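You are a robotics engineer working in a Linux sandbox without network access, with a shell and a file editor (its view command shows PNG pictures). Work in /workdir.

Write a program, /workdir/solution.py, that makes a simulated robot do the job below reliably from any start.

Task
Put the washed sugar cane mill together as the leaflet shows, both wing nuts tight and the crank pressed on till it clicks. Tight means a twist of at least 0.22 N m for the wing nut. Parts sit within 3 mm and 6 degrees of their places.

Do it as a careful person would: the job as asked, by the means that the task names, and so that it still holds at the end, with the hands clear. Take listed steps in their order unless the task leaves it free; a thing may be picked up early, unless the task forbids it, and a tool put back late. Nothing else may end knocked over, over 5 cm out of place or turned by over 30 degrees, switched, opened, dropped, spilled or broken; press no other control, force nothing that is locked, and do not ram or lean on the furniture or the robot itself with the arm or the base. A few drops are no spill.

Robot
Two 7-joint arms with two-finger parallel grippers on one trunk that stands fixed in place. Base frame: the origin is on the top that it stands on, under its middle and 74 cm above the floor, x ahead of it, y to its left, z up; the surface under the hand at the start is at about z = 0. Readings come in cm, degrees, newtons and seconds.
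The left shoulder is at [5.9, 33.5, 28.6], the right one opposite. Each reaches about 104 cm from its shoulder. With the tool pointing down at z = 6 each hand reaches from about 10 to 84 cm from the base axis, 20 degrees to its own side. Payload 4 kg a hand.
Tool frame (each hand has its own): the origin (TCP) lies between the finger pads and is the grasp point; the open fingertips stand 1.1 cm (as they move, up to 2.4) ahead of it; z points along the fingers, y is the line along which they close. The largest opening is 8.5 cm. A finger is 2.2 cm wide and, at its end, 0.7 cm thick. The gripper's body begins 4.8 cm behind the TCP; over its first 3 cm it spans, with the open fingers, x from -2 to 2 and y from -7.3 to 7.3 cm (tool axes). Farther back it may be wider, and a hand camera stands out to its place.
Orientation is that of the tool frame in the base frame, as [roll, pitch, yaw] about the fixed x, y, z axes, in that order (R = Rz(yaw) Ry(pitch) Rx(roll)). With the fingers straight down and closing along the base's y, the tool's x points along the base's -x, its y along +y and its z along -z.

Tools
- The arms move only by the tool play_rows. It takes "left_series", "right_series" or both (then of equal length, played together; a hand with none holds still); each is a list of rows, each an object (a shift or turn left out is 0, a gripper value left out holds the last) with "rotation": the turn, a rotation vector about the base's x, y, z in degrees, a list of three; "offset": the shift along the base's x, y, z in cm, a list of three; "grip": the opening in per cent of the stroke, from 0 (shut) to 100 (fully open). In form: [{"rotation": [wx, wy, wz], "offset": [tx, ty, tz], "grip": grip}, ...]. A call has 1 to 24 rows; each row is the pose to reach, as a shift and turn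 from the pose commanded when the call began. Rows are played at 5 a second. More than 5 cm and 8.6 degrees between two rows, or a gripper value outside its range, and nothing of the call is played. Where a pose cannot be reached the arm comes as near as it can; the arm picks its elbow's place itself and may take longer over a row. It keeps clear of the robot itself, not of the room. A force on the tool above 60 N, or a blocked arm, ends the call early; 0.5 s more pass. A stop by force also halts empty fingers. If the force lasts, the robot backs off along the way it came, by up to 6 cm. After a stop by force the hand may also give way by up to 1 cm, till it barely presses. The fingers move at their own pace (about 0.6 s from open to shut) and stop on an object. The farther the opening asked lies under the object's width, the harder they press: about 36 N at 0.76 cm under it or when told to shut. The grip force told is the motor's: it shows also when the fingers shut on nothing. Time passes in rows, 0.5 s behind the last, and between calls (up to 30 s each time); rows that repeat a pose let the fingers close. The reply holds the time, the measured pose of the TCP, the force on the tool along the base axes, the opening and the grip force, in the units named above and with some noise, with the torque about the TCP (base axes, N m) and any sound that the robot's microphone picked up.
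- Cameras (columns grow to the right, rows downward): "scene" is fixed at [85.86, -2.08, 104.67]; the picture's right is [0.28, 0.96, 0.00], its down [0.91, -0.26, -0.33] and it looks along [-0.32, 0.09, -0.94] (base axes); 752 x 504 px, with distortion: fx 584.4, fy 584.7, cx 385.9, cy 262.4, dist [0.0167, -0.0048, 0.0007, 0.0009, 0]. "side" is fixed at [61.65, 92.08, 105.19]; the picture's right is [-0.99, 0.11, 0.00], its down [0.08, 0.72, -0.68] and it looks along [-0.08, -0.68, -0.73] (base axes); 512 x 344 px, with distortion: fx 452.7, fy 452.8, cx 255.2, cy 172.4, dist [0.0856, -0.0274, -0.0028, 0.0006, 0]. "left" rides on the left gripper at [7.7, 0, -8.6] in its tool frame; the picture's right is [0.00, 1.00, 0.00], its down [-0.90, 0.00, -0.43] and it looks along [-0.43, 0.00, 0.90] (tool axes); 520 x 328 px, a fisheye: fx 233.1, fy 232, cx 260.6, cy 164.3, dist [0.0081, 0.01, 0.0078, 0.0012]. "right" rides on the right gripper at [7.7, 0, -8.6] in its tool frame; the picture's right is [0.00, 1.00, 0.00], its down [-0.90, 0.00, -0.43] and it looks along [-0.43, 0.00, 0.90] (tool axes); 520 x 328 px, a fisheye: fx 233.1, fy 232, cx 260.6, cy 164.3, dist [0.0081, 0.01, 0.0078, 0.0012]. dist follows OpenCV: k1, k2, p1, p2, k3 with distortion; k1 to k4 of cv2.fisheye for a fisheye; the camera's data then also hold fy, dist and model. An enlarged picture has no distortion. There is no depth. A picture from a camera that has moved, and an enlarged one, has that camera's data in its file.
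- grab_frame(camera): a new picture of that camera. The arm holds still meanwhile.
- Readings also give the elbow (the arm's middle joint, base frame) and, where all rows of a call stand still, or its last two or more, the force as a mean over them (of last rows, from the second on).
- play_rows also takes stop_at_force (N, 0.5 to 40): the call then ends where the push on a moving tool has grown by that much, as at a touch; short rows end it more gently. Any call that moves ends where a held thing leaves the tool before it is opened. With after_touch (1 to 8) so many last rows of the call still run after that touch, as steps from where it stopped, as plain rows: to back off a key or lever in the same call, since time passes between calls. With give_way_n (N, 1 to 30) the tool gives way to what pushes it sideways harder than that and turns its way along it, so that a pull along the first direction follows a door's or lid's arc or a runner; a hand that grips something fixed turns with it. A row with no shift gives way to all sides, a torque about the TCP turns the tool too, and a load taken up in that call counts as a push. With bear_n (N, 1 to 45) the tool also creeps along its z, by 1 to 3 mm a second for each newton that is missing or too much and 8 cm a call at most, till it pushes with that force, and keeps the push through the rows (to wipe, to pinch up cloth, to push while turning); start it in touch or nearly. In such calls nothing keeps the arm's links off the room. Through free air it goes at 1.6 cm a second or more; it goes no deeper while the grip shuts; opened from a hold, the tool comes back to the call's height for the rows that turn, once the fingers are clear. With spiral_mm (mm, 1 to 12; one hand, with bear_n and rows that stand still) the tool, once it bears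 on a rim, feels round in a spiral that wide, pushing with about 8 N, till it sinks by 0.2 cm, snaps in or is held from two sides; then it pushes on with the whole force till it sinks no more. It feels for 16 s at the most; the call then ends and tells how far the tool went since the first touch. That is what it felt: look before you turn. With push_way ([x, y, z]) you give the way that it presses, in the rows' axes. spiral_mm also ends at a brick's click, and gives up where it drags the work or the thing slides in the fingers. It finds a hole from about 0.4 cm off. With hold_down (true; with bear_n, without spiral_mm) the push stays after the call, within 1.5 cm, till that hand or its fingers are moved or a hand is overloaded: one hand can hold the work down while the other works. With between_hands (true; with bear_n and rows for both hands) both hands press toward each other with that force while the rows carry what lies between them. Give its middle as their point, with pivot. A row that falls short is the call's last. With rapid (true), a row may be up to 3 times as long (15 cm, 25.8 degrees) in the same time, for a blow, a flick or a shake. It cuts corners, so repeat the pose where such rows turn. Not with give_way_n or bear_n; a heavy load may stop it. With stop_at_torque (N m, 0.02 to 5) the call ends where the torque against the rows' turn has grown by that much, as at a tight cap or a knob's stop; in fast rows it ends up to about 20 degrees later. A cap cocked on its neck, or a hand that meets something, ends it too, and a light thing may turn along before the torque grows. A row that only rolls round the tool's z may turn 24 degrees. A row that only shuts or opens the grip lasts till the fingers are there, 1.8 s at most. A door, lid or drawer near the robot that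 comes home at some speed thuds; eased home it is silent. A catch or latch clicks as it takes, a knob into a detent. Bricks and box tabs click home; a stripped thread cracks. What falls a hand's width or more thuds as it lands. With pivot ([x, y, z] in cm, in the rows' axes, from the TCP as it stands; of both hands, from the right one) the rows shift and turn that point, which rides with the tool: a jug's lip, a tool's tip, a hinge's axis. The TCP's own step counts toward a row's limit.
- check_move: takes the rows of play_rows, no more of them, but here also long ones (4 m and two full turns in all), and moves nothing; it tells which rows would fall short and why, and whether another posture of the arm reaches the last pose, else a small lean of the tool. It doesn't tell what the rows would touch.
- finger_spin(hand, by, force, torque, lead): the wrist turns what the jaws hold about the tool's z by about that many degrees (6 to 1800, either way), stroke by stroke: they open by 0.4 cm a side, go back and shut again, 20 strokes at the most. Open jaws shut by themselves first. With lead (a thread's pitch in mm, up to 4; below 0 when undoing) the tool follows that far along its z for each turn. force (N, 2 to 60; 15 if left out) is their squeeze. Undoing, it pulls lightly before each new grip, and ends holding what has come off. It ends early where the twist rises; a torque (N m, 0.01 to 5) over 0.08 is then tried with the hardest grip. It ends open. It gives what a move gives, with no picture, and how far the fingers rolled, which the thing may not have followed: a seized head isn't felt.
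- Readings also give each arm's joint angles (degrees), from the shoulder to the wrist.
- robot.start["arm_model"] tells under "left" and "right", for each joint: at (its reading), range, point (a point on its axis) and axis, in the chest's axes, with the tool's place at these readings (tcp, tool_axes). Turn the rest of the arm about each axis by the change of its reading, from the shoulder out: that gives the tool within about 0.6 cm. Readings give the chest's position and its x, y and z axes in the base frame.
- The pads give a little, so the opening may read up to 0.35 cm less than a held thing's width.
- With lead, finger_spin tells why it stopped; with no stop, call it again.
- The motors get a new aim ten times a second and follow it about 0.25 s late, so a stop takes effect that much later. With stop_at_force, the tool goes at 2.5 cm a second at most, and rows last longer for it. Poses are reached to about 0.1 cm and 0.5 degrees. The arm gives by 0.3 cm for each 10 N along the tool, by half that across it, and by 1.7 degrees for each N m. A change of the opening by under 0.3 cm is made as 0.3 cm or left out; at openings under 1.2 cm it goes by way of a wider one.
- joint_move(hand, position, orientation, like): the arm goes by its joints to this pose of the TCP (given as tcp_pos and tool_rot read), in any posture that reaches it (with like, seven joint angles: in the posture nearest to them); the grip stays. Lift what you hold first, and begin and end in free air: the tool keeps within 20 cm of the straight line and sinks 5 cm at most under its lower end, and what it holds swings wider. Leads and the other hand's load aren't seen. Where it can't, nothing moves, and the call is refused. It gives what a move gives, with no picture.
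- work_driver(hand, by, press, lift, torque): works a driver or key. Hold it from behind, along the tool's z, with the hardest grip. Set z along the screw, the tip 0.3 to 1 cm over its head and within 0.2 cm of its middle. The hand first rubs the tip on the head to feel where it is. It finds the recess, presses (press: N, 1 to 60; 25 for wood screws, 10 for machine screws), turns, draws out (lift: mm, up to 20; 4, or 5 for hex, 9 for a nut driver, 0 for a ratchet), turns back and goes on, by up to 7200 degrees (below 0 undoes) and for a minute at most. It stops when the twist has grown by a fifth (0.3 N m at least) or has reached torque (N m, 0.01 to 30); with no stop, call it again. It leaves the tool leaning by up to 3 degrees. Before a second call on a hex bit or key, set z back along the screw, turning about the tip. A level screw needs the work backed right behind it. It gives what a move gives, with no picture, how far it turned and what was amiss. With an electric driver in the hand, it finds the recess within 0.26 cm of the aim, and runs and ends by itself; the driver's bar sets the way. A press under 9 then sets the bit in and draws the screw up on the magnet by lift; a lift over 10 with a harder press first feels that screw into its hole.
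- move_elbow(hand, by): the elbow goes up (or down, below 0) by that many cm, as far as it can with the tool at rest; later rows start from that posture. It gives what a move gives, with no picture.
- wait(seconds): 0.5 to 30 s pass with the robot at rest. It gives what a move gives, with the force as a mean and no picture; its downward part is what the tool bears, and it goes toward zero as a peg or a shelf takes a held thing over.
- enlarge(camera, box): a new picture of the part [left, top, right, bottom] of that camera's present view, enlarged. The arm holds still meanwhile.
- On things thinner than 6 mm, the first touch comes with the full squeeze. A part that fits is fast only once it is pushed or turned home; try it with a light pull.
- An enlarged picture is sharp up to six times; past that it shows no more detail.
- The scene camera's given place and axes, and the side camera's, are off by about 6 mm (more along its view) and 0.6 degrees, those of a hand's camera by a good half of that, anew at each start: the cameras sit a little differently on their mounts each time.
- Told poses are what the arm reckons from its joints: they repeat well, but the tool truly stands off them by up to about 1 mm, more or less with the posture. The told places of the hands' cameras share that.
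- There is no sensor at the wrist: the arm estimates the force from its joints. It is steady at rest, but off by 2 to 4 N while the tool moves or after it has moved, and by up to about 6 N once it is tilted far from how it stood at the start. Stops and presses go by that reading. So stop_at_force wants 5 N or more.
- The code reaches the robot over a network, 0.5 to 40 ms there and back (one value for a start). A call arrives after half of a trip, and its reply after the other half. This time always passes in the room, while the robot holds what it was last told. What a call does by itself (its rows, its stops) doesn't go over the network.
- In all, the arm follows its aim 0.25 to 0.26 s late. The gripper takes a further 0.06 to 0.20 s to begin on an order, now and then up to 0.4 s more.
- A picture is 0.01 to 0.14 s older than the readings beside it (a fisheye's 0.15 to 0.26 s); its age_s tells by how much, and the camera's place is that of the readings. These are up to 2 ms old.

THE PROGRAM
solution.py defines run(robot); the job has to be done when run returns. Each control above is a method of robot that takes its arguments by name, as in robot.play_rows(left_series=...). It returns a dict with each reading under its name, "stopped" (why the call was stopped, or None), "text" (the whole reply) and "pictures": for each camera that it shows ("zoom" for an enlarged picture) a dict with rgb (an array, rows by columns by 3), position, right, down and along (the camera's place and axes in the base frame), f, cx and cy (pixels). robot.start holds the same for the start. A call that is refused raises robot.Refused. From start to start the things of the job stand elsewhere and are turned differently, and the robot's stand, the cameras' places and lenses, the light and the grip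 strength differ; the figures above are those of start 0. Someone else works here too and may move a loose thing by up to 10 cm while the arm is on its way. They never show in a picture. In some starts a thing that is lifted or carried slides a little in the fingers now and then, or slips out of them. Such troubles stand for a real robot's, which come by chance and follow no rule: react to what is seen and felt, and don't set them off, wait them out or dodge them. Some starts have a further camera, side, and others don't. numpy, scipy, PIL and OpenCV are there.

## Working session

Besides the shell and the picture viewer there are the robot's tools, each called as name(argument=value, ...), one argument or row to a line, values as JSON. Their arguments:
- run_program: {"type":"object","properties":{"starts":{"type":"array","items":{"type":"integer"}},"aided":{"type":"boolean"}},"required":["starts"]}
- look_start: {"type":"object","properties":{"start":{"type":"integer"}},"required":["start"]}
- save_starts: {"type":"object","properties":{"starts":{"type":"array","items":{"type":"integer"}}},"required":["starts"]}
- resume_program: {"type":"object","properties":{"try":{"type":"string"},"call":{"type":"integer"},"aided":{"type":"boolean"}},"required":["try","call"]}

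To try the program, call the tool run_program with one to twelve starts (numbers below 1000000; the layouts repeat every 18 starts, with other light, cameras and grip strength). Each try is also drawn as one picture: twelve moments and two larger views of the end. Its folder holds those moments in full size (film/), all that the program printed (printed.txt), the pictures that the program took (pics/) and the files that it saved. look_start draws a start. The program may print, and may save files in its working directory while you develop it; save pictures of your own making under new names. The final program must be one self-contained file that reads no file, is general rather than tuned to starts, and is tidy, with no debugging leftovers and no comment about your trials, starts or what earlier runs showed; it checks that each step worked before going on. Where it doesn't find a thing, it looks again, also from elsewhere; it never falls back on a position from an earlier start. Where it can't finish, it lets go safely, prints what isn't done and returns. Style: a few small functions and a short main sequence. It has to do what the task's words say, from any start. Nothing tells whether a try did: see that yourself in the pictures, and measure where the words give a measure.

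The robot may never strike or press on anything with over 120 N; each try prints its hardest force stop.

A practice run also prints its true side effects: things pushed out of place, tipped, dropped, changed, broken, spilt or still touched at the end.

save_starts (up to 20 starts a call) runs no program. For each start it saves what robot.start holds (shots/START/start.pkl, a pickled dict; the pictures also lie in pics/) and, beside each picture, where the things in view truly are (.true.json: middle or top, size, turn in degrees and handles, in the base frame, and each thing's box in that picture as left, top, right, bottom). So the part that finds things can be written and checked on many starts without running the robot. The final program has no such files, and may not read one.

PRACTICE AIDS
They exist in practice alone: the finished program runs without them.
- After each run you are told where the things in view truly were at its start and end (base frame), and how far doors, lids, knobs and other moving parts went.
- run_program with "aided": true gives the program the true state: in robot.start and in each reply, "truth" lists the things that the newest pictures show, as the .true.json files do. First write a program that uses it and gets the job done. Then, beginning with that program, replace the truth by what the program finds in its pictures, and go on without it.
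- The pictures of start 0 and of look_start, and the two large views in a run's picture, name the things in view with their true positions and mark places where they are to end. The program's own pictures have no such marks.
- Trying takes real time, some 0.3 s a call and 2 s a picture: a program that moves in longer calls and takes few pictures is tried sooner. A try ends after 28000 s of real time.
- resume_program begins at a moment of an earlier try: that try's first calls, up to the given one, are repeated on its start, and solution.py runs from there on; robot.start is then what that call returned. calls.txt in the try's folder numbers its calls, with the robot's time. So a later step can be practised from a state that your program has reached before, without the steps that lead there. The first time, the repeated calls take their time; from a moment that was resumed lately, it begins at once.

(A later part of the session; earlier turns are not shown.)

```bash
cd /workdir && wc -l src/*.py *.py && cat src/a_geometry.py src/b_shapes.py
```

```text
    210 src/a_geometry.py
    176 src/b_shapes.py
    233 src/c_vision.py
    124 src/d_arm.py
    230 src/e_bench.py
    209 src/f_handling.py
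     59 src/g_steps.py
     17 build.py
     86 dev_tail.py
     37 dev_watch.py
     51 devlib.py
     88 explib.py
      9 figs.py
     36 fitframe.py
      6 fitparts.py
     11 meas.py
     13 mont.py
     20 offline.py
   1392 solution.py
     24 t_survey.py
     11 tr.py
   3042 total
import functools
import itertools

import cv2
import numpy as np
from scipy.spatial import ConvexHull
from scipy.spatial.transform import Rotation

# ---------------------------------------------------------------- poses (4 x 4, cm, degrees)

X, Y, Z = np.eye(3)


def unit(v):
    v = np.asarray(v, float)
    return v / np.linalg.norm(v, axis=-1, keepdims=True)


def shift(x=0.0, y=0.0, z=0.0):
    pose = np.eye(4)
    pose[:3, 3] = x, y, z
    return pose


def turn(rotvec):
    pose = np.eye(4)
    pose[:3, :3] = Rotation.from_rotvec(np.asarray(rotvec, float), degrees=True).as_matrix()
    return pose


def nudge(six):
    """The pose of a shift and a rotation vector."""
    return shift(*six[:3]) @ turn(six[3:])


def axes(origin, y, z):
    """The pose at origin with the given z axis and with its y axis nearest to y."""
    z = unit(z)
    x = unit(np.cross(y, z))
    pose = shift(*origin)
    pose[:3, :3] = np.c_[x, np.cross(z, x), z]
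    return pose


def flat(pose):
    """The nearest upright pose at height 0."""
    return axes(pose[:3, 3] * [1, 1, 0], pose[:3, 1], Z)


def inv(pose):
    return np.linalg.inv(pose)


def apply(pose, points):
    return np.asarray(points, float) @ pose[:3, :3].T + pose[:3, 3]


def rotvec_of(pose):
    return Rotation.from_matrix(pose[:3, :3]).as_rotvec(degrees=True)


def gap(a, b):
    """Distance and angle between two poses."""
    step = inv(a) @ b
    return np.linalg.norm(step[:3, 3]), np.linalg.norm(rotvec_of(step))


def between(a, b, step, angle):
    """Poses on the straight way from a to b, at most step and angle apart; b is the last."""
    length, rotation = gap(a, b)[0], rotvec_of(b @ inv(a))
    count = int(max(length / step, np.linalg.norm(rotation) / angle)) + 1
    poses = np.array([turn(rotation * k / count) @ a for k in range(1, count + 1)])
    poses[:, :3, 3] = np.linspace(a[:3, 3], b[:3, 3], count + 1)[1:]
    return list(poses)


def tilt_of(a, b):
    """The angle between two directions."""
    return np.degrees(np.arccos(np.clip(unit(a) @ unit(b), -1, 1)))


# ---------------------------------------------------------------- shapes made of convex solids

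def box(xs, ys, zs, bevel=0.0):
    corners = np.array(list(itertools.product(sorted(xs), sorted(ys), sorted(zs))), float)
    if not bevel:
        return corners
    outward = np.sign(corners - corners.mean(0))
    arcs = unit([v for v in itertools.product((0, 1), repeat=3) if 0 < sum(v) < 3])
    return ((corners - outward * bevel)[:, None] + bevel * outward[:, None] * arcs).reshape(-1, 3)


def prism(outline, axis, span):
    """The outline, given in the two other axes, drawn out along one axis."""
    return np.vstack([np.insert(np.array(outline, float), axis, end, axis=1) for end in span])


def lathe(profile, axis=2, centre=(0.0, 0.0), sides=24):
    """A round body from (place along the axis, radius) pairs."""
    angle = np.arange(sides) * 2 * np.pi / sides
    ring = np.c_[np.cos(angle), np.sin(angle)] * 2 / (1 + np.cos(np.pi / sides))
    return np.vstack([np.insert(ring * radius + centre, axis, at, axis=1) for at, radius in profile])


def rounded(half_x, half_y, radius):
    """The outline of a rectangle with round corners."""
    return np.array([(np.sign(np.cos(middle)) * (half_x - radius) + radius * np.cos(middle + more),
                      np.sign(np.sin(middle)) * (half_y - radius) + radius * np.sin(middle + more))
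                     for middle in np.radians([45, 135, 225, 315]) for more in np.radians([-45, -15, 15, 45])])


def circle(centre, radius, axis):
    ring = lathe([(centre[axis], radius)], axis, np.delete(centre, axis), 12)
    return np.vstack([ring, ring[:1]])


class Shape:
    """A union of convex solids, with points strewn along its edges.

    Of a smooth solid only the outline counts as an edge. Marks are lines drawn on the
    surface, as (points, normal).
    """

    def __init__(self, sharp=(), smooth=(), marks=(), spacing=0.2):
        self.solids = [np.asarray(s, float) for s in (*sharp, *smooth)]
        self.planes, rows = [], []
        for index, corners in enumerate(self.solids):
            hull = ConvexHull(corners)
            self.planes.append(np.unique(hull.equations.round(6), axis=0))
            for face, side in np.argwhere(hull.neighbors > np.arange(len(hull.neighbors))[:, None]):
                n1, n2 = hull.equations[[face, hull.neighbors[face, side]], :3]
                if n1 @ n2 < 0.9999:
                    a, b = corners[np.delete(hull.simplices[face], side)]
                    rows += self._strew(a, b, n1, n2, index < len(sharp) and n1 @ n2 < 0.6, spacing)
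        rows = np.array(rows)
        self.all_planes = np.vstack(self.planes)
        self.first_plane = np.cumsum([0] + [len(p) for p in self.planes[:-1]])
        point, n1, n2 = rows[:, :3], rows[:, 6:9], rows[:, 9:12]
        rows = rows[(self.distance(point + 0.02 * n1 - 0.004 * n2) > 0)
                    & (self.distance(point + 0.02 * n2 - 0.004 * n1) > 0)]
        drawn = [row for line, normal in marks for a, b in zip(line, line[1:])
                 for row in self._strew(np.array(a, float), np.array(b, float), normal, normal, True, spacing)]
        self.edges = np.vstack([rows, *drawn])
        self.corners = np.vstack(self.solids)
        self.corners = self.corners[ConvexHull(self.corners).vertices]
        self.skin = np.vstack([self.edges[:, :3], self.corners])
        self.skin = self.skin[np.unique((self.skin / min(spacing, 0.3)).round(), axis=0, return_index=True)[1]]
        self.skin = np.vstack([self.skin, self.corners])
        self.low, self.high = self.corners.min(0), self.corners.max(0)
        self.centre = (self.low + self.high) / 2
        self.radius = np.linalg.norm(self.corners - self.centre, axis=1).max()

    @staticmethod
    def _strew(a, b, n1, n2, crease, spacing):
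        length = np.linalg.norm(b - a)
        count = max(1, round(length / spacing))
        return [np.r_[a + (b - a) * (k + 0.5) / count, (b - a) / length, n1, n2, crease, length / count / spacing]
                for k in range(count)]

    def distance(self, points):
        """A lower bound of each point's distance from the shape; below 0 inside."""
        heights = points @ self.all_planes[:, :3].T + self.all_planes[:, 3]
        return np.maximum.reduceat(heights, self.first_plane, axis=1).min(1)

    def entry(self, eye, points, margin=0.0):
        """At what share of the way from eye to each point the shape, grown by margin, begins; inf if not."""
        height = self.all_planes[:, :3] @ eye + self.all_planes[:, 3] - margin
        slope = (points - eye) @ self.all_planes[:, :3].T
        crossing = -height / np.where(np.abs(slope) < 1e-9, 1e-9, slope)
        enter = np.maximum.reduceat(np.where(slope <= -1e-9, crossing, 0), self.first_plane, axis=1)
        leave = np.minimum.reduceat(np.where(slope > -1e-9, crossing, np.inf), self.first_plane, axis=1)
        return np.where(enter < leave, enter, np.inf).min(1)

    def top(self, pose):
        """Some points on the faces that look up when the shape has this pose."""
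        corners, back = apply(pose, self.corners), inv(pose)
        below = np.random.default_rng(0).uniform(corners.min(0), corners.max(0), (400, 3))
        eye = apply(back, 500 * Z)
        rays = apply(back, below) - eye
        share = self.entry(eye, eye + rays)
        points = eye + rays[share < 2] * share[share < 2, None]
        return points[self.distance(points + 0.05 * back[:3, 2]) > 0.04][:50]

    def seen_edges(self, eye, most=None):
        """The edge points in view from eye, their directions and their shares of the length."""
        sight = eye - self.edges[:, :3]
        front1 = np.einsum('ij,ij->i', sight, self.edges[:, 6:9]) > 0
        front2 = np.einsum('ij,ij->i', sight, self.edges[:, 9:12]) > 0
        rows = self.edges[(front1 != front2) | (front1 & (self.edges[:, 12] > 0))]
        if most and len(rows) > most:
            rows = rows[np.linspace(0, len(rows) - 1, most).astype(int)]
        rows = rows[self.entry(eye, rows[:, :3], -0.01) > 1]
        return rows[:, :3], rows[:, 3:6], rows[:, 13]


def clearance(these, those, enough=3.0):
    """The least distance between two lists of (shape, pose), but no more than enough."""
    least = enough
    for (a, pose_a), (b, pose_b) in itertools.product(these, those):
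        if np.linalg.norm(apply(pose_a, a.centre) - apply(pose_b, b.centre)) < a.radius + b.radius + least:
            step = inv(pose_b) @ pose_a
            for one, other, place in ((a, b, step), (b, a, inv(step))):
                points = apply(place, one.skin)
                points = points[((points > other.low - least) & (points < other.high + least)).all(1)]
                least = min(least, other.distance(points).min()) if len(points) else least
    return least


def lowest(shape, pose):
    return apply(pose, shape.corners)[:, 2].min()
# ---------------------------------------------------------------- the shapes of the things

SIDES = (-1, 1)
AXIS_Y = 3.77
PAN_Y = -0.25
POST_X = 5.21
STUDS = [(side * POST_X, AXIS_Y - side * 1.91) for side in SIDES]
BOARD_TOP = 0.8
CARD = shift(y=-9.5, z=0.3) @ turn(X * 60)


def frame_shape():
    """The origin is under the middle of the base; x runs along the rollers and y to the back."""
    sharp, smooth = [], [box((-7.5, 7.5), (-9.25, 9.25), (0.3, 1.3), 0.22)]
    for side, stud in zip(SIDES, STUDS):
        post = (side * 4.32, side * 6.1)
        for half in SIDES:
            def y(*offsets):
                return [AXIS_Y + half * offset for offset in offsets]
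            smooth.append(box(post, y(1.22, 2.8), (1.3, 13.0), 0.13))
            sharp += [box(side * POST_X + face * np.array([0.33, 0.89]), y(0.84, 1.36), (1.3, 13.0)) for face in SIDES]
            smooth.append(prism(list(zip(y(0.84, 0.73, 0.73, 0.84), (6.37, 5.95, 1.3, 1.3))), 0, post))
            smooth.append(prism(list(zip(y(0.73, 0.42, 0.42, 0.73), (5.95, 5.64, 1.3, 1.3))), 0, post))
            smooth.append(prism(list(zip(y(0.42, 0.0, 0.0, 0.42), (5.64, 5.53, 1.3, 1.3))), 0, post))
        smooth.append(prism([(AXIS_Y + half * reach, z) for half in SIDES for reach, z in ((4.6, 1.25), (2.8, 5.3))],
                            0, post))
        smooth.append(lathe([(12.9, 0.3), (15.1, 0.3), (15.2, 0.2)], 2, stud, 16))
        smooth.append(box((-2.92, 2.92), (PAN_Y + side * 7.7, PAN_Y + side * 8.3), (1.2, 2.08), 0.08))
        smooth.append(box((side * 4.3, side * 4.9), (-7.2, -4.8), (1.2, 2.08), 0.08))
    return Shape(sharp, smooth, spacing=0.25)


def pan_shape():
    outer, inner = rounded(4.1, 7.5, 0.83), rounded(4.0, 7.4, 0.73)
    walls = [prism([outer[k - 1], outer[k], inner[k], inner[k - 1]], 2, (0.4, 2.2)) for k in range(len(outer))]
    ribs = [box((side * 3.35, side * 4.05), (-3.5 + half * 0.21, -3.5 + half * 0.49), (0.3, 2.2))
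            for side in SIDES for half in SIDES]
    floor = np.vstack([prism(outer, 2, (0.41,)), prism(rounded(3.75, 7.15, 0.5), 2, (0.0,))])
    return Shape(walls + ribs, [floor], spacing=0.2)


def sieve_shape():
    return Shape([box((-3.7, 3.7), (-0.15, 0.15), (0.0, 4.2))], spacing=0.1)


def roller_shape(radius, *shaft):
    return Shape([], [lathe([(-4.08, radius), (4.08, radius)], 0), *(lathe(piece, 0) for piece in shaft)], spacing=0.2)


def block_shape():
    across = np.linspace(-1, 1, 7)
    hollow = list(zip(across * 0.61, 1.6 - 0.27 * (1 - across ** 2)))
    slices = [prism([(y, end * z) for y, z in pair for end in SIDES], 0, (-0.9, 0.9)) for pair in zip(hollow, hollow[1:])]
    cheeks = [box((-0.9, 0.9), (side * 0.61, side * 0.8), (-1.6, 1.6)) for side in SIDES]
    ribs = [box((-0.28, 0.28), (side * 0.7, side * 1.19), (-1.6, 1.6)) for side in SIDES]
    return Shape(slices + cheeks + ribs, spacing=0.08)


def plate_shape():
    lugs = [box((side * 4.4, side * 6.0), (-0.75, 0.75), (-1.3, 0.1)) for side in SIDES]
    holes = [(circle((x, y - AXIS_Y, 1.0), 0.4, 2), Z) for x, y in STUDS]
    return Shape([box((-6.6, 6.6), (-2.8, 2.8), (0.0, 1.0)), *lugs], marks=holes, spacing=0.2)


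def nut_shape():
    wing = [(0.55, 0.23), (1.11, 0.42), (1.79, 1.41), (1.8, 1.62), (1.74, 2.02), (1.61, 2.18), (1.43, 2.23),
            (0.94, 2.13), (0.5, 1.2)]
    wings = [prism([(side * x, z) for x, z in wing], 1, (-0.175, 0.175)) for side in SIDES]
    return Shape([lathe([(0.0, 0.76), (1.23, 0.76)]), *wings], spacing=0.06)


def crank_shape():
    """The origin is the mouth of the bore, x is its axis and the arm hangs along -z."""
    hub = lathe([(0.0, 1.2), (0.1, 1.3), (2.13, 1.3), (2.23, 1.2)], 0)
    handle = lathe([(2.13, 0.75), (2.33, 1.05), (2.68, 1.3), (8.1, 1.3), (8.45, 1.1), (8.65, 0.75)], 0, (0.0, -7.5))
    return Shape([], [hub, box((1.2, 2.02), (-0.88, 0.88), (-8.33, 0.0), 0.25), handle], spacing=0.15)


def board_shape(half_x, half_y, pegs=()):
    pegs = [lathe([(0.7, 0.3), (1.6, 0.3)], 2, side * np.array(peg), 6) for peg in pegs for side in SIDES]
    return Shape([box((-half_x, half_x), (-half_y, half_y), (0.0, BOARD_TOP))], pegs, spacing=0.5)


def leaflet_shape():
    return Shape([apply(CARD, box((-21, 21), (0, 30), (-0.3, 0))), box((-20, 20), (-9.2, 9.65), (0.0, 0.2))], spacing=0.7)


# ---------------------------------------------------------------- the shapes of the robot

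WRIST = Shape([lathe([(-9.8, 3.75), (-12.0, 3.8), (-14.0, 4.6), (-36.0, 4.8)], sides=12),
               box((-5.5, -2.0), (-2, 2), (-11.7, -7.7)),
               prism([(6.3, -9.4), (9.0, -8.2), (10.1, -10.5), (7.3, -11.9), (3.5, -13.0), (3.5, -11.5)], 1, (-1.4, 1.4)),
               box((3.5, 8.3), (-4.6, 4.6), (-16.2, -13.9))], spacing=0.6)
LIMB = Shape([lathe([(14.0, 5.5), (42.0, 5.5)], sides=8)], spacing=1.5)
COLUMN = Shape([lathe([(0.0, 5.0), (16.0, 5.0), (28.0, 6.5), (33.0, 5.0)], sides=10)], spacing=1.5)
MAST = Shape([box((-12, 5), (-4.5, 4.5), (0, 12)), lathe([(0.0, 3.5), (90.0, 3.5)], sides=8)], spacing=1.5)


def fingertip(width):
    """How far the fingertips stand ahead of the TCP at this opening."""
    return np.sqrt(5.75 ** 2 - (width / 2 - 0.57) ** 2) - 3.3


@functools.lru_cache(None)
def fingers_shape(width):
    half, tip = width / 2, fingertip(width)
    knuckle = np.array([5.5 + 0.7 * width / 8.5, -6.4 - 2.4 * width / 8.5])

    def link(a, b, half_x):
        return prism([end + (y, z) for end in map(np.array, (a, b)) for y, z in rounded(0.6, 0.6, 0.55)[::2]], 0,
                     (-half_x, half_x))

    finger = [box((-1.1, 1.1), (half, half + 0.7), (tip - 3.75, tip)),
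              prism([(half + 0.6, tip - 0.4), (half + 1.3, tip - 1.5), (half + 1.3, tip - 4.2), (half + 0.6, tip - 4.2)],
                    0, (-0.75, 0.75)),
              link((half + 0.65, tip - 4.3), (1.32, -7.75), 1.95),
              link((half + 0.65, tip - 4.3), (half + 2.45, tip - 4.9), 1.35),
              link((half + 2.45, tip - 4.9), knuckle, 1.35),
              link(knuckle, (3.0, -8.6), 1.35)]
    palm = prism([(-2.2, -5.0), (2.2, -5.0), (4.2, -8.3), (3.75, -10), (-3.75, -10), (-4.2, -8.3)], 0, (-2, 2))
    return Shape([*(solid * [1, side, 1] for solid in finger for side in SIDES), palm], spacing=0.4)


def gripper(pose, width):
    """The fingers and the wrist at this pose and opening, as a list of (shape, pose)."""
    return [(fingers_shape(round(float(np.clip(width, 0, 8.5)), 1)), pose), (WRIST, pose)]


# ---------------------------------------------------------------- the kinds of things

HALF_TURN = {axis: turn(vector * 180) for axis, vector in zip('xyz', (X, Y, Z))}


class Kind:
    """A kind of thing: its shape, its colours, the ways it rests and the turns that leave it the same."""

    def __init__(self, name, shape, colours, rests=((0, 0, 0),), same='', wobble=0.01, rolls=False):
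        self.name, self.shape, self.colours, self.wobble, self.rolls = name, shape, colours.split(), wobble, rolls
        turned = [turn(rest) @ shift(*-shape.centre) for rest in rests]
        self.rests = [shift(z=-lowest(shape, pose)) @ pose for pose in turned]
        self.tops = [shape.top(rest) for rest in self.rests]
        self.same = [np.eye(4)] + [HALF_TURN[axis] for axis in same]

    def middle(self, pose):
        return apply(pose, self.shape.centre)

    def rest_of(self, pose):
        """The number of the rest that is nearest to this pose."""
        return int(np.argmax([max((self.upright(pose) @ same)[2, :3] @ rest[2, :3] for same in self.same)
                              for rest in self.rests]))

    def upright(self, pose):
        """The pose without the roll that a round thing doesn't show."""
        return axes(pose[:3, 3], np.cross(Z, pose[:3, 0]), np.cross(pose[:3, 0], np.cross(Z, pose[:3, 0]))) \
            if self.rolls else pose

    def gap(self, a, b):
        """Distance and angle between two poses of this kind."""
        return min((gap(self.upright(a) @ same, self.upright(b)) for same in self.same), key=lambda pair: pair[1])


FRAME = Kind('frame', frame_shape(), 'blue')
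LEAFLET = Kind('leaflet', leaflet_shape(), 'light')
WIDE_BOARD = Kind('wide board', board_shape(13, 12), 'dark', same='z')
LONG_BOARD = Kind('long board', board_shape(11.5, 15, [(7.6, -4), (7.6, -11)]), 'dark', same='z')
PAN = Kind('juice pan', pan_shape(), 'light', wobble=2)
SIEVE = Kind('sieve', sieve_shape(), 'light', [(0, 0, 0), X * 90], 'z')
LOWER = Kind('lower roller', roller_shape(1.95, [(-6.3, 0.75), (6.3, 0.75)]), 'light', same='z', rolls=True)
DRIVE = Kind('drive roller', roller_shape(1.98, [(-6.3, 0.75), (7.38, 0.75)], [(7.3, 0.58), (8.9, 0.58), (9.08, 0.45)]),
             'light', rolls=True)
BLOCK = Kind('bearing block', block_shape(), 'warm', [(0, 0, 0), Y * 90, X * 90], 'xyz', 0.5)
PLATE = Kind('top plate', plate_shape(), 'blue', same='z', wobble=2)
NUT = Kind('wing nut', nut_shape(), 'light', [(0, 0, 0), X * 90], 'z', 4)
CRANK = Kind('crank', crank_shape(), 'blue warm', [X * 90, X * -90, Y * -98], wobble=1)
BOARDS = (LONG_BOARD, WIDE_BOARD)
PARTS = (PLATE, CRANK, BLOCK, BLOCK, PAN, DRIVE, LOWER, NUT, NUT, SIEVE)
```

```bash
cd /workdir && cat src/c_vision.py src/d_arm.py
```

```text
# ---------------------------------------------------------------- fitting shapes to pictures


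class Picture:
    """An undistorted picture. Its pose is the told one with the camera's true mount."""

    def __init__(self, data, mount, screens=()):
        self.data, self.mount, self.screens = data, mount, list(screens)
        self.told = axes(data['position'], data['down'], data['along'])
        self.f, self.middle = data['f'], np.array([data['cx'], data['cy']])
        self.size = np.array(data['rgb'].shape[1::-1])
        self.rgb = cv2.GaussianBlur(data['rgb'].astype(np.float32), (0, 0), 0.8)
        total = self.rgb.sum(2)
        red, green, blue = cv2.split(self.rgb / (total[..., None] + 40))
        self.layers = cv2.merge([np.sqrt(total / 3 + 4) * 0.1, (blue - green) * 1.5, (red - green) * 1.5])

    @property
    def pose(self):
        return self.told @ self.mount

    def colours(self):
        """A mask for each class of colour."""
        red, green, blue = cv2.split(self.rgb + 12)
        masks = {'blue': (blue > 1.2 * green) & (blue > 1.55 * red), 'warm': (red > 1.4 * blue) & (red > green),
                 'green': (green > 1.03 * np.maximum(red, blue)) & (green ** 2 > 1.3 * red * blue)}
        grey = ~(masks['blue'] | masks['warm'] | masks['green'])
        table = np.median(green[masks['green']]) if masks['green'].mean() > 0.02 else 130
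        light = np.clip((green / table - 0.65) / 0.25, 0, 1)
        return {**masks, 'light': grey * light, 'dark': grey * (1 - light)}

    def grain(self, point):
        """How many cm a pixel spans at this point."""
        return np.linalg.norm(self.pose[:3, 3] - point) / self.f

    def shrunk(self, scale):
        if scale >= 1:
            return self
        rgb = cv2.resize(self.data['rgb'], None, fx=scale, fy=scale, interpolation=cv2.INTER_AREA)
        cx, cy = (self.middle + 0.5) * scale - 0.5
        return Picture({**self.data, 'rgb': rgb, 'f': self.f * scale, 'cx': cx, 'cy': cy}, self.mount, self.screens)

    def project(self, points, pose=None):
        local = apply(inv(self.pose if pose is None else pose), points)
        return local[..., :2] / np.maximum(local[..., 2:], 0.1) * self.f + self.middle

    def on_level(self, pixels, height):
        """Where the rays of these pixels meet the level plane at that height."""
        rays = np.insert((np.asarray(pixels, float) - self.middle) / self.f, 2, 1.0, axis=-1) @ self.pose[:3, :3].T
        return self.pose[:3, 3] + rays * (height - self.pose[2, 3]) / np.minimum(rays[..., 2:], -1e-3)

    def holds(self, pixels, border=3):
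        return ((pixels >= border) & (pixels < self.size - 1 - border)).all(-1)

    def covered(self, placed):
        """A mask of the pixels that these (shape, pose) cover."""
        mask = np.zeros(self.size[::-1], np.uint8)
        for shape, pose in placed:
            for solid in shape.solids:
                ahead = apply(inv(self.pose) @ pose, solid)[:, 2] > 0.5
                if ahead.sum() > 2:
                    outline = self.project(apply(pose, solid[ahead])).clip(-1e4, 1e4).round().astype(np.int32)
                    cv2.fillConvexPoly(mask, cv2.convexHull(outline), 1)
        return mask

    def outline(self, shape, pose, most):
        """The edge points of a placed shape that face the camera: points, pixels, normals, weights."""
        eye = self.pose[:3, 3]
        points, directions, weights = shape.seen_edges(apply(inv(pose), eye), most)
        world = apply(pose, points)
        pixels = self.project(world)
        along = self.project(apply(pose, points + 0.01 * directions)) - pixels
        length = np.linalg.norm(along, axis=1) + 1e-9
        weights = weights * np.minimum(1, length * np.linalg.norm(world - eye, axis=1) / (0.01 * self.f))
        return points, pixels, along[:, ::-1] * [1, -1] / length[:, None], weights

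    def edges(self, shape, pose, screens=()):
        """The part of the outline that lies in the picture and behind no screen."""
        outline = self.outline(shape, pose, 1500)
        keep = self.holds(outline[1])
        for other, place in (*self.screens, *screens):
            back = inv(place)
            keep[keep] = other.entry(apply(back, self.pose[:3, 3]), apply(back @ pose, outline[0][keep]), 0.06) > 1
        return [column[keep] for column in outline]

    def match(self, pixels, normals, reach):
        """How far along its normal each edge point finds an edge, and how clear that edge is."""
        line = pixels[:, None] + np.arange(-reach - 2, reach + 3)[:, None] * normals[:, None]
        aside = normals[:, None, ::-1] * [1, -1]
        profile = sum(cv2.remap(self.layers, (line + k * aside).astype(np.float32), None, cv2.INTER_LINEAR,
                                borderMode=cv2.BORDER_REPLICATE) for k in (-1.5, 0, 1.5)) / 3
        slope = np.linalg.norm(profile[:, 2:] - profile[:, :-2], axis=2)
        before, here, after = slope[:, :-2], slope[:, 1:-1], slope[:, 2:]
        steps = np.arange(-reach, reach + 1)
        merit = np.where((here >= before) & (here > after), here, 0) * np.exp(-0.7 * (steps / reach) ** 2)
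        row, best = np.arange(len(pixels)), merit.argmax(1)
        a, b, c = before[row, best], here[row, best], after[row, best]
        offset = steps[best] + np.clip(0.5 * (a - c) / np.minimum(a - 2 * b + c, -1e-9), -0.5, 0.5)
        return offset, np.clip((b - 0.02) / 0.06, 0, 1) * (merit[row, best] > 0)


def fit(scene, spread, reaches, start=0.0):
    """Finds the numbers that lay shapes on the edges in pictures.

    scene(numbers) lists (picture, camera pose, shape, shape pose, screens); spread holds the expected
    size of each number. Returns the numbers and, for each entry, the share of edges that it confirms.
    """
    spread = np.asarray(spread, float)
    scaled = start / spread
    for reach in reaches:
        found = []
        for picture, camera, shape, pose, screens in scene(scaled * spread):
            back = picture.pose @ inv(camera)
            points, pixels, normals, weights = picture.edges(shape, back @ pose, screens)
            offset, clear = picture.match(pixels, normals, reach) if len(points) else (weights, weights)
            found.append((points, normals, (pixels * normals).sum(1) + offset, weights, clear))
        weights, clear = (np.concatenate([entry[k] for entry in found]) for k in (3, 4))

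        def misses(trial):
            return np.concatenate([(picture.project(apply(pose, points), camera) * normals).sum(1) - goal
                                   for (picture, camera, _, pose, _), (points, normals, goal, _, _)
                                   in zip(scene(trial * spread), found)])

        left = misses(scaled)
        slopes = np.array([misses(scaled + step) - left for step in np.eye(len(spread)) * 0.01]).T * 100
        for width in np.maximum(0.7, reach * np.array([1.0, 0.6, 0.4, 0.3, 0.3])):
            trust = weights * clear / (1 + (left / width) ** 2) ** 2 / (width + 1) ** 2
            step = -np.linalg.solve(slopes.T @ (slopes * trust[:, None]) + np.eye(len(spread)),
                                    slopes.T @ (trust * left) + scaled)
            scaled, left = scaled + step, left + slopes @ step
    ends = np.cumsum([len(entry[0]) for entry in found])[:-1]
    confirmed = np.split(weights * clear / (1 + (left / 1.5) ** 4), ends)
    return scaled * spread, [part.sum() / (whole.sum() + 8) for part, whole in zip(confirmed, np.split(weights, ends))]


def moved(shape, pose, six, along=np.eye(4)):
    """The pose shifted along the axes of along, and turned about the middle of the shape."""
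    pivot = axes(apply(pose, shape.centre), along[:3, 1], along[:3, 2])
    return pivot @ nudge(six) @ inv(pivot) @ pose


def refine(pictures, shape, pose, spread, screens, doubt, along=np.eye(4)):
    """The pose, within about doubt cm of the given one, at which the shape best fits the pictures.

    Also returns the share of its edges that the worst of the pictures confirms.
    """
    middle, start = apply(pose, shape.centre), np.zeros(6)
    finest = min(picture.grain(middle) for picture in pictures)
    for grain in (*[doubt / k for k in (4, 10, 25) if doubt / k > 1.4 * finest], finest):
        small = [picture.shrunk(picture.grain(middle) / grain) for picture in pictures]
        start, shares = fit(lambda six: [(p, p.pose, shape, moved(shape, pose, six, along), screens) for p in small],
                            spread, (5, 4, 3, 2), start)
    return moved(shape, pose, start, along), min(shares)


# ---------------------------------------------------------------- searching pictures for shapes

class Clues:
    """Small maps of where a picture shows the colours of a kind, and edges in eight directions."""

    def __init__(self, picture, kind, area, cell, hidden):
        scale = min(1.0, picture.grain(area) * 20 / kind.shape.radius)
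        self.picture, self.kind = picture.shrunk(scale), kind
        self.half = int(cell / self.picture.grain(area)) + 1
        free, colour = (cv2.resize(mask.astype(np.float32), None, fx=scale, fy=scale, interpolation=cv2.INTER_AREA)
                        for mask in (~hidden, sum(picture.colours[name] for name in kind.colours) * ~hidden))
        dx, dy = (cv2.Sobel(self.picture.layers, cv2.CV_32F, *order) / 4 for order in ((1, 0), (0, 1)))
        across = [np.linalg.norm(dx * np.cos(a) + dy * np.sin(a), axis=2) for a in np.arange(8) * np.pi / 8]
        edges = [cv2.GaussianBlur(np.clip((across[k] - 1.2 * across[k - 4] - 0.015) / 0.06, 0, 1) * free, (0, 0), 0.8)
                 for k in range(8)]
        side = 2 * self.half + 1
        maps = np.pad(np.array([*edges, colour, 1 - free], np.float32), ((0, 0), (side, side), (side, side)))
        maps[9] = np.pad(1 - free, side, constant_values=1)
        self.windows = np.lib.stride_tricks.sliding_window_view(maps, (side, side), (1, 2))

    def mean(self, layer, pixels):
        """The mean of a map over the pixels, for every shift of them within the cell."""
        column, row = np.clip(pixels.round().astype(int) + self.half + 1, 0, np.array(self.windows.shape[2:0:-1]) - 1).T
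        return self.windows[layer, row, column].sum(0) / max(len(row), 1)

    def likeness(self, pose, top):
        """How like the thing the picture is, for every shift from this pose within the cell."""
        picture, shape = self.picture, self.kind.shape
        pixels, normals = picture.outline(shape, pose, 70)[1:3]
        direction = np.round(np.arctan2(normals[:, 1], normals[:, 0]) * 8 / np.pi).astype(int) % 8
        around = np.vstack([pixels + 2.5 * normals, pixels - 2.5 * normals])
        eye, far = (apply(inv(pose), p) for p in (picture.pose[:3, 3], picture.on_level(around, -20.0)))
        around = around[shape.entry(eye, far, picture.grain(pose[:3, 3])) > 1]
        inside = picture.project(apply(pose, top))
        seen = 1 - 0.6 * self.mean(9, inside)
        filled = self.mean(8, inside) - 1.3 * self.mean(8, around)
        return filled * (0.5 * seen + self.mean(direction, pixels)) / seen ** 2

    def best_shift(self, pose, top):
        likeness, middle = self.likeness(pose, top), self.kind.middle(pose)
        peak = np.unravel_index(likeness.argmax(), likeness.shape)
        there = self.picture.on_level(self.picture.project(middle) + peak[::-1] - self.half, middle[2])
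        return likeness[peak], shift(*(there - middle)) @ pose, top

    def search(self, spots):
        """The likeliest rough poses of the thing at rest near the spots, each with points on its top."""
        kind, best = self.kind, []
        spots = [spot for spot in spots if self.mean(8, self.picture.project([spot])).sum() > 0.1 * min(self.half, 15) ** 2]
        hits = [self.best_shift(shift(*spot) @ turn(Z * yaw) @ rest, top)
                for spot in spots for rest, top in zip(kind.rests, kind.tops) for yaw in range(0, 360, 8)]
        for likeness, pose, top in sorted(hits, key=lambda hit: -hit[0])[:200]:
            new = all(np.any(np.array(kind.gap(pose, other)) > (0.2 * kind.shape.radius, 15)) for other, _ in best)
            if new and likeness > 0.15 and len(best) < 6:
                best.append((pose, top))
        return best


def mosaic(tiles):
    """One picture's data from enlarged parts of the same view."""
    f = tiles[0]['f']
    corners = np.array([(np.array(corner) - (tile['cx'], tile['cy'])) * f / tile['f']
                        for tile in tiles for corner in ((0, 0), tile['rgb'].shape[1::-1])])
    low = corners.min(0)
    width, height = (corners.max(0) - low).astype(int)
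    rgb = np.zeros((height, width, 3), np.uint8)
    for tile in tiles:
        k = f / tile['f']
        cv2.warpAffine(tile['rgb'], np.c_[k * np.eye(2), -k * np.array([tile['cx'], tile['cy']]) - low], (width, height),
                       rgb, cv2.INTER_LINEAR, cv2.BORDER_TRANSPARENT)
    return {**tiles[0], 'rgb': rgb, 'cx': -low[0], 'cy': -low[1]}


def table_outline(picture):
    """The outline of the green table top, as far as the picture shows it."""
    green = cv2.morphologyEx(picture.colours['green'].astype(np.uint8), cv2.MORPH_OPEN, np.ones((7, 7)))
    patches = cv2.findContours(green, cv2.RETR_EXTERNAL, cv2.CHAIN_APPROX_SIMPLE)[0]
    large = [patch for patch in patches if cv2.contourArea(patch) > 0.15 * max(map(cv2.contourArea, patches))]
    return picture.on_level(cv2.convexHull(np.vstack(large))[:, 0], 0.0)[:, :2].astype(np.float32)
# ---------------------------------------------------------------- one arm and its camera

LOWEST = np.array([-150, -35, 22, -150, 14, -163])
HIGHEST = np.array([150, 100, 140, 150, 112, 163])


class Arm:
    """An arm with its elbow up. A posture is its six angles other than the upper arm's twist."""

    def __init__(self, robot, side, readings):
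        self.robot, self.side, self.readings = robot, side, readings
        self.outward = 1 if side == 'left' else -1
        model = robot.start['arm_model'][side]
        joints = np.array([*model['point'], model['tcp']]) + robot.start['chest position']
        links = np.diff(joints[1::2], axis=0)
        self.shoulder = np.r_[joints[0, :2], joints[1, 2]]
        self.lengths = np.linalg.norm(links, axis=1)
        twists = np.sign((np.array(model['axis'])[::2] * [Z, *links]).sum(1))
        self.signs = np.array([twists[0], 1, 1, twists[2], 1, twists[3]])
        self.lens = {**robot.start['pictures'][side]}
        self.camera = inv(self.pose) @ axes(self.lens['position'], self.lens['down'], self.lens['along'])
        self.mount = np.eye(4)
        self.held = self.in_hand = None

    def reading(self, name):
        return np.array(self.readings[f'{self.side}_{name}'], float)

    @property
    def pose(self):
        pose = shift(*self.reading('tcp_pos'))
        pose[:3, :3] = Rotation.from_euler('xyz', self.reading('tool_rot'), degrees=True).as_matrix()
        return pose

    @property
    def width(self):
        return float(self.reading('gripper_width'))

    def posture(self, pose):
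        """The posture that puts the tool at this pose."""
        upper, fore, hand = self.lengths
        reach = pose[:3, 3] - hand * pose[:3, 2] - self.shoulder
        bend = np.arccos(np.clip((reach @ reach - upper ** 2 - fore ** 2) / (2 * upper * fore), -1, 1))
        lift = np.arctan2(np.hypot(*reach[:2]), reach[2]) - np.arctan2(fore * np.sin(bend), upper + fore * np.cos(bend))
        swing = np.arctan2(reach[1], reach[0])
        wrist = Rotation.from_euler('ZY', [swing, lift + bend]).as_matrix().T @ pose[:3, :3]
        return np.degrees([swing, lift, bend, np.arctan2(wrist[1, 2], wrist[0, 2]),
                           np.arccos(np.clip(wrist[2, 2], -1, 1)), np.arctan2(-wrist[2, 1], wrist[2, 0])])

    def links(self, posture):
        """The poses of the upper arm, the forearm and the tool."""
        swing, lift, bend, twist, tilt, roll = posture
        upper = shift(*self.shoulder) @ turn(Z * swing) @ turn(Y * lift)
        fore = upper @ shift(z=self.lengths[0]) @ turn(Y * bend)
        wrist = fore @ shift(z=self.lengths[1]) @ turn(Z * twist) @ turn(Y * tilt) @ turn(Z * (roll + 180))
        return upper, fore, wrist @ shift(z=self.lengths[2])

    def body(self, pose, width):
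        """The two limbs, the hand and what it holds, as a list of (shape, pose)."""
        upper, fore, _ = self.links(self.posture(pose))
        held = [(self.held.shape, pose @ self.in_hand)] if self.held else []
        return [(LIMB, upper), (LIMB, fore @ shift(z=-8)), *gripper(pose, width), *held]

    def sweep(self, start, goal, step, angle):
        """The tool's poses, at most step and angle apart, while the joints go evenly from start to goal."""
        first, last, count = self.posture(start), self.posture(goal), 1
        while True:
            poses = [self.links(posture)[2] for posture in np.linspace(first, last, count + 1)]
            excess = (np.array([gap(a, b) for a, b in zip(poses, poses[1:])]) / (step, angle)).max()
            if excess <= 1:
                return poses[1:]
            count = int(count * excess) + 1

    def slack(self, pose):
        """By how many degrees the joints stay inside their ranges at this pose."""
        posture = self.posture(pose)
        return min((posture - LOWEST).min(), (HIGHEST - posture).min())

    def call(self, control, **arguments):
        reply = getattr(self.robot, control)(**arguments)
        self.readings.update(reply)
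        return reply

    def play(self, poses, width=None, **options):
        """Takes the tool through the poses, one a row. Returns why it was stopped, or None."""
        grip = {} if width is None else {'grip': float(np.clip(width / 0.085, 0, 100))}
        while len(poses):
            start, rows = self.pose, []
            for pose in poses[:24]:
                rotation = rotvec_of(pose @ inv(start))
                if rows and np.linalg.norm(rotation) > 165:
                    break
                rows.append({'offset': (pose - start)[:3, 3].tolist(), 'rotation': rotation.tolist(), **grip})
            stopped = self.call('play_rows', **{f'{self.side}_series': rows}, **options)['stopped']
            if stopped:
                return stopped
            poses = poses[len(rows):]
        return None

    def slide(self, goal, step=3.0, **options):
        """Takes the tool straight to the goal."""
        return self.play(between(self.pose, goal, step, 6.0), **options)

    def set_width(self, width):
        self.play([self.pose], width)

    def look(self, points=None):
        """An enlarged picture, from the hand's camera, of the place that the points span, or of all it sees."""
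        self.call('wait', seconds=0.5)
        lens, size = self.lens, np.array(self.lens['rgb'].shape[1::-1])
        matrix = np.array([[lens['f'], 0, lens['cx']], [0, lens['fy'], lens['cy']], [0, 0, 1]])
        local = CUBE * 9 if points is None else apply(inv(self.pose @ self.camera), points)
        slopes = np.clip(local[:, :2] / np.maximum(local[:, 2:], 0.5), (-1.2, -0.8), (1.2, 0.8))
        pixels = cv2.fisheye.distortPoints(slopes[None], matrix, np.array(lens['dist']))[0].clip(0, size)
        half = np.clip(np.ptp(pixels, axis=0).max() / 2 + 5, size[0] / 12, size[1] / 2 - 2)
        middle = np.clip((pixels.min(0) + pixels.max(0)) / 2, half, size - half)
        zoom = self.robot.enlarge(camera=self.side, box=[*map(float, middle - half), *map(float, middle + half)])
        return Picture(zoom['pictures']['zoom'], self.mount, gripper(self.pose, self.width)[:1])

    def swing_to(self, goal):
        """Goes to the goal by the joints, with the elbow straight up."""
        like = np.insert(self.posture(goal) * self.signs, 2, 0.0)
        angles = Rotation.from_matrix(goal[:3, :3]).as_euler('xyz', degrees=True)
        self.call('joint_move', hand=self.side, position=goal[:3, 3].tolist(), orientation=angles.tolist(),
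                  like=like.tolist())
```

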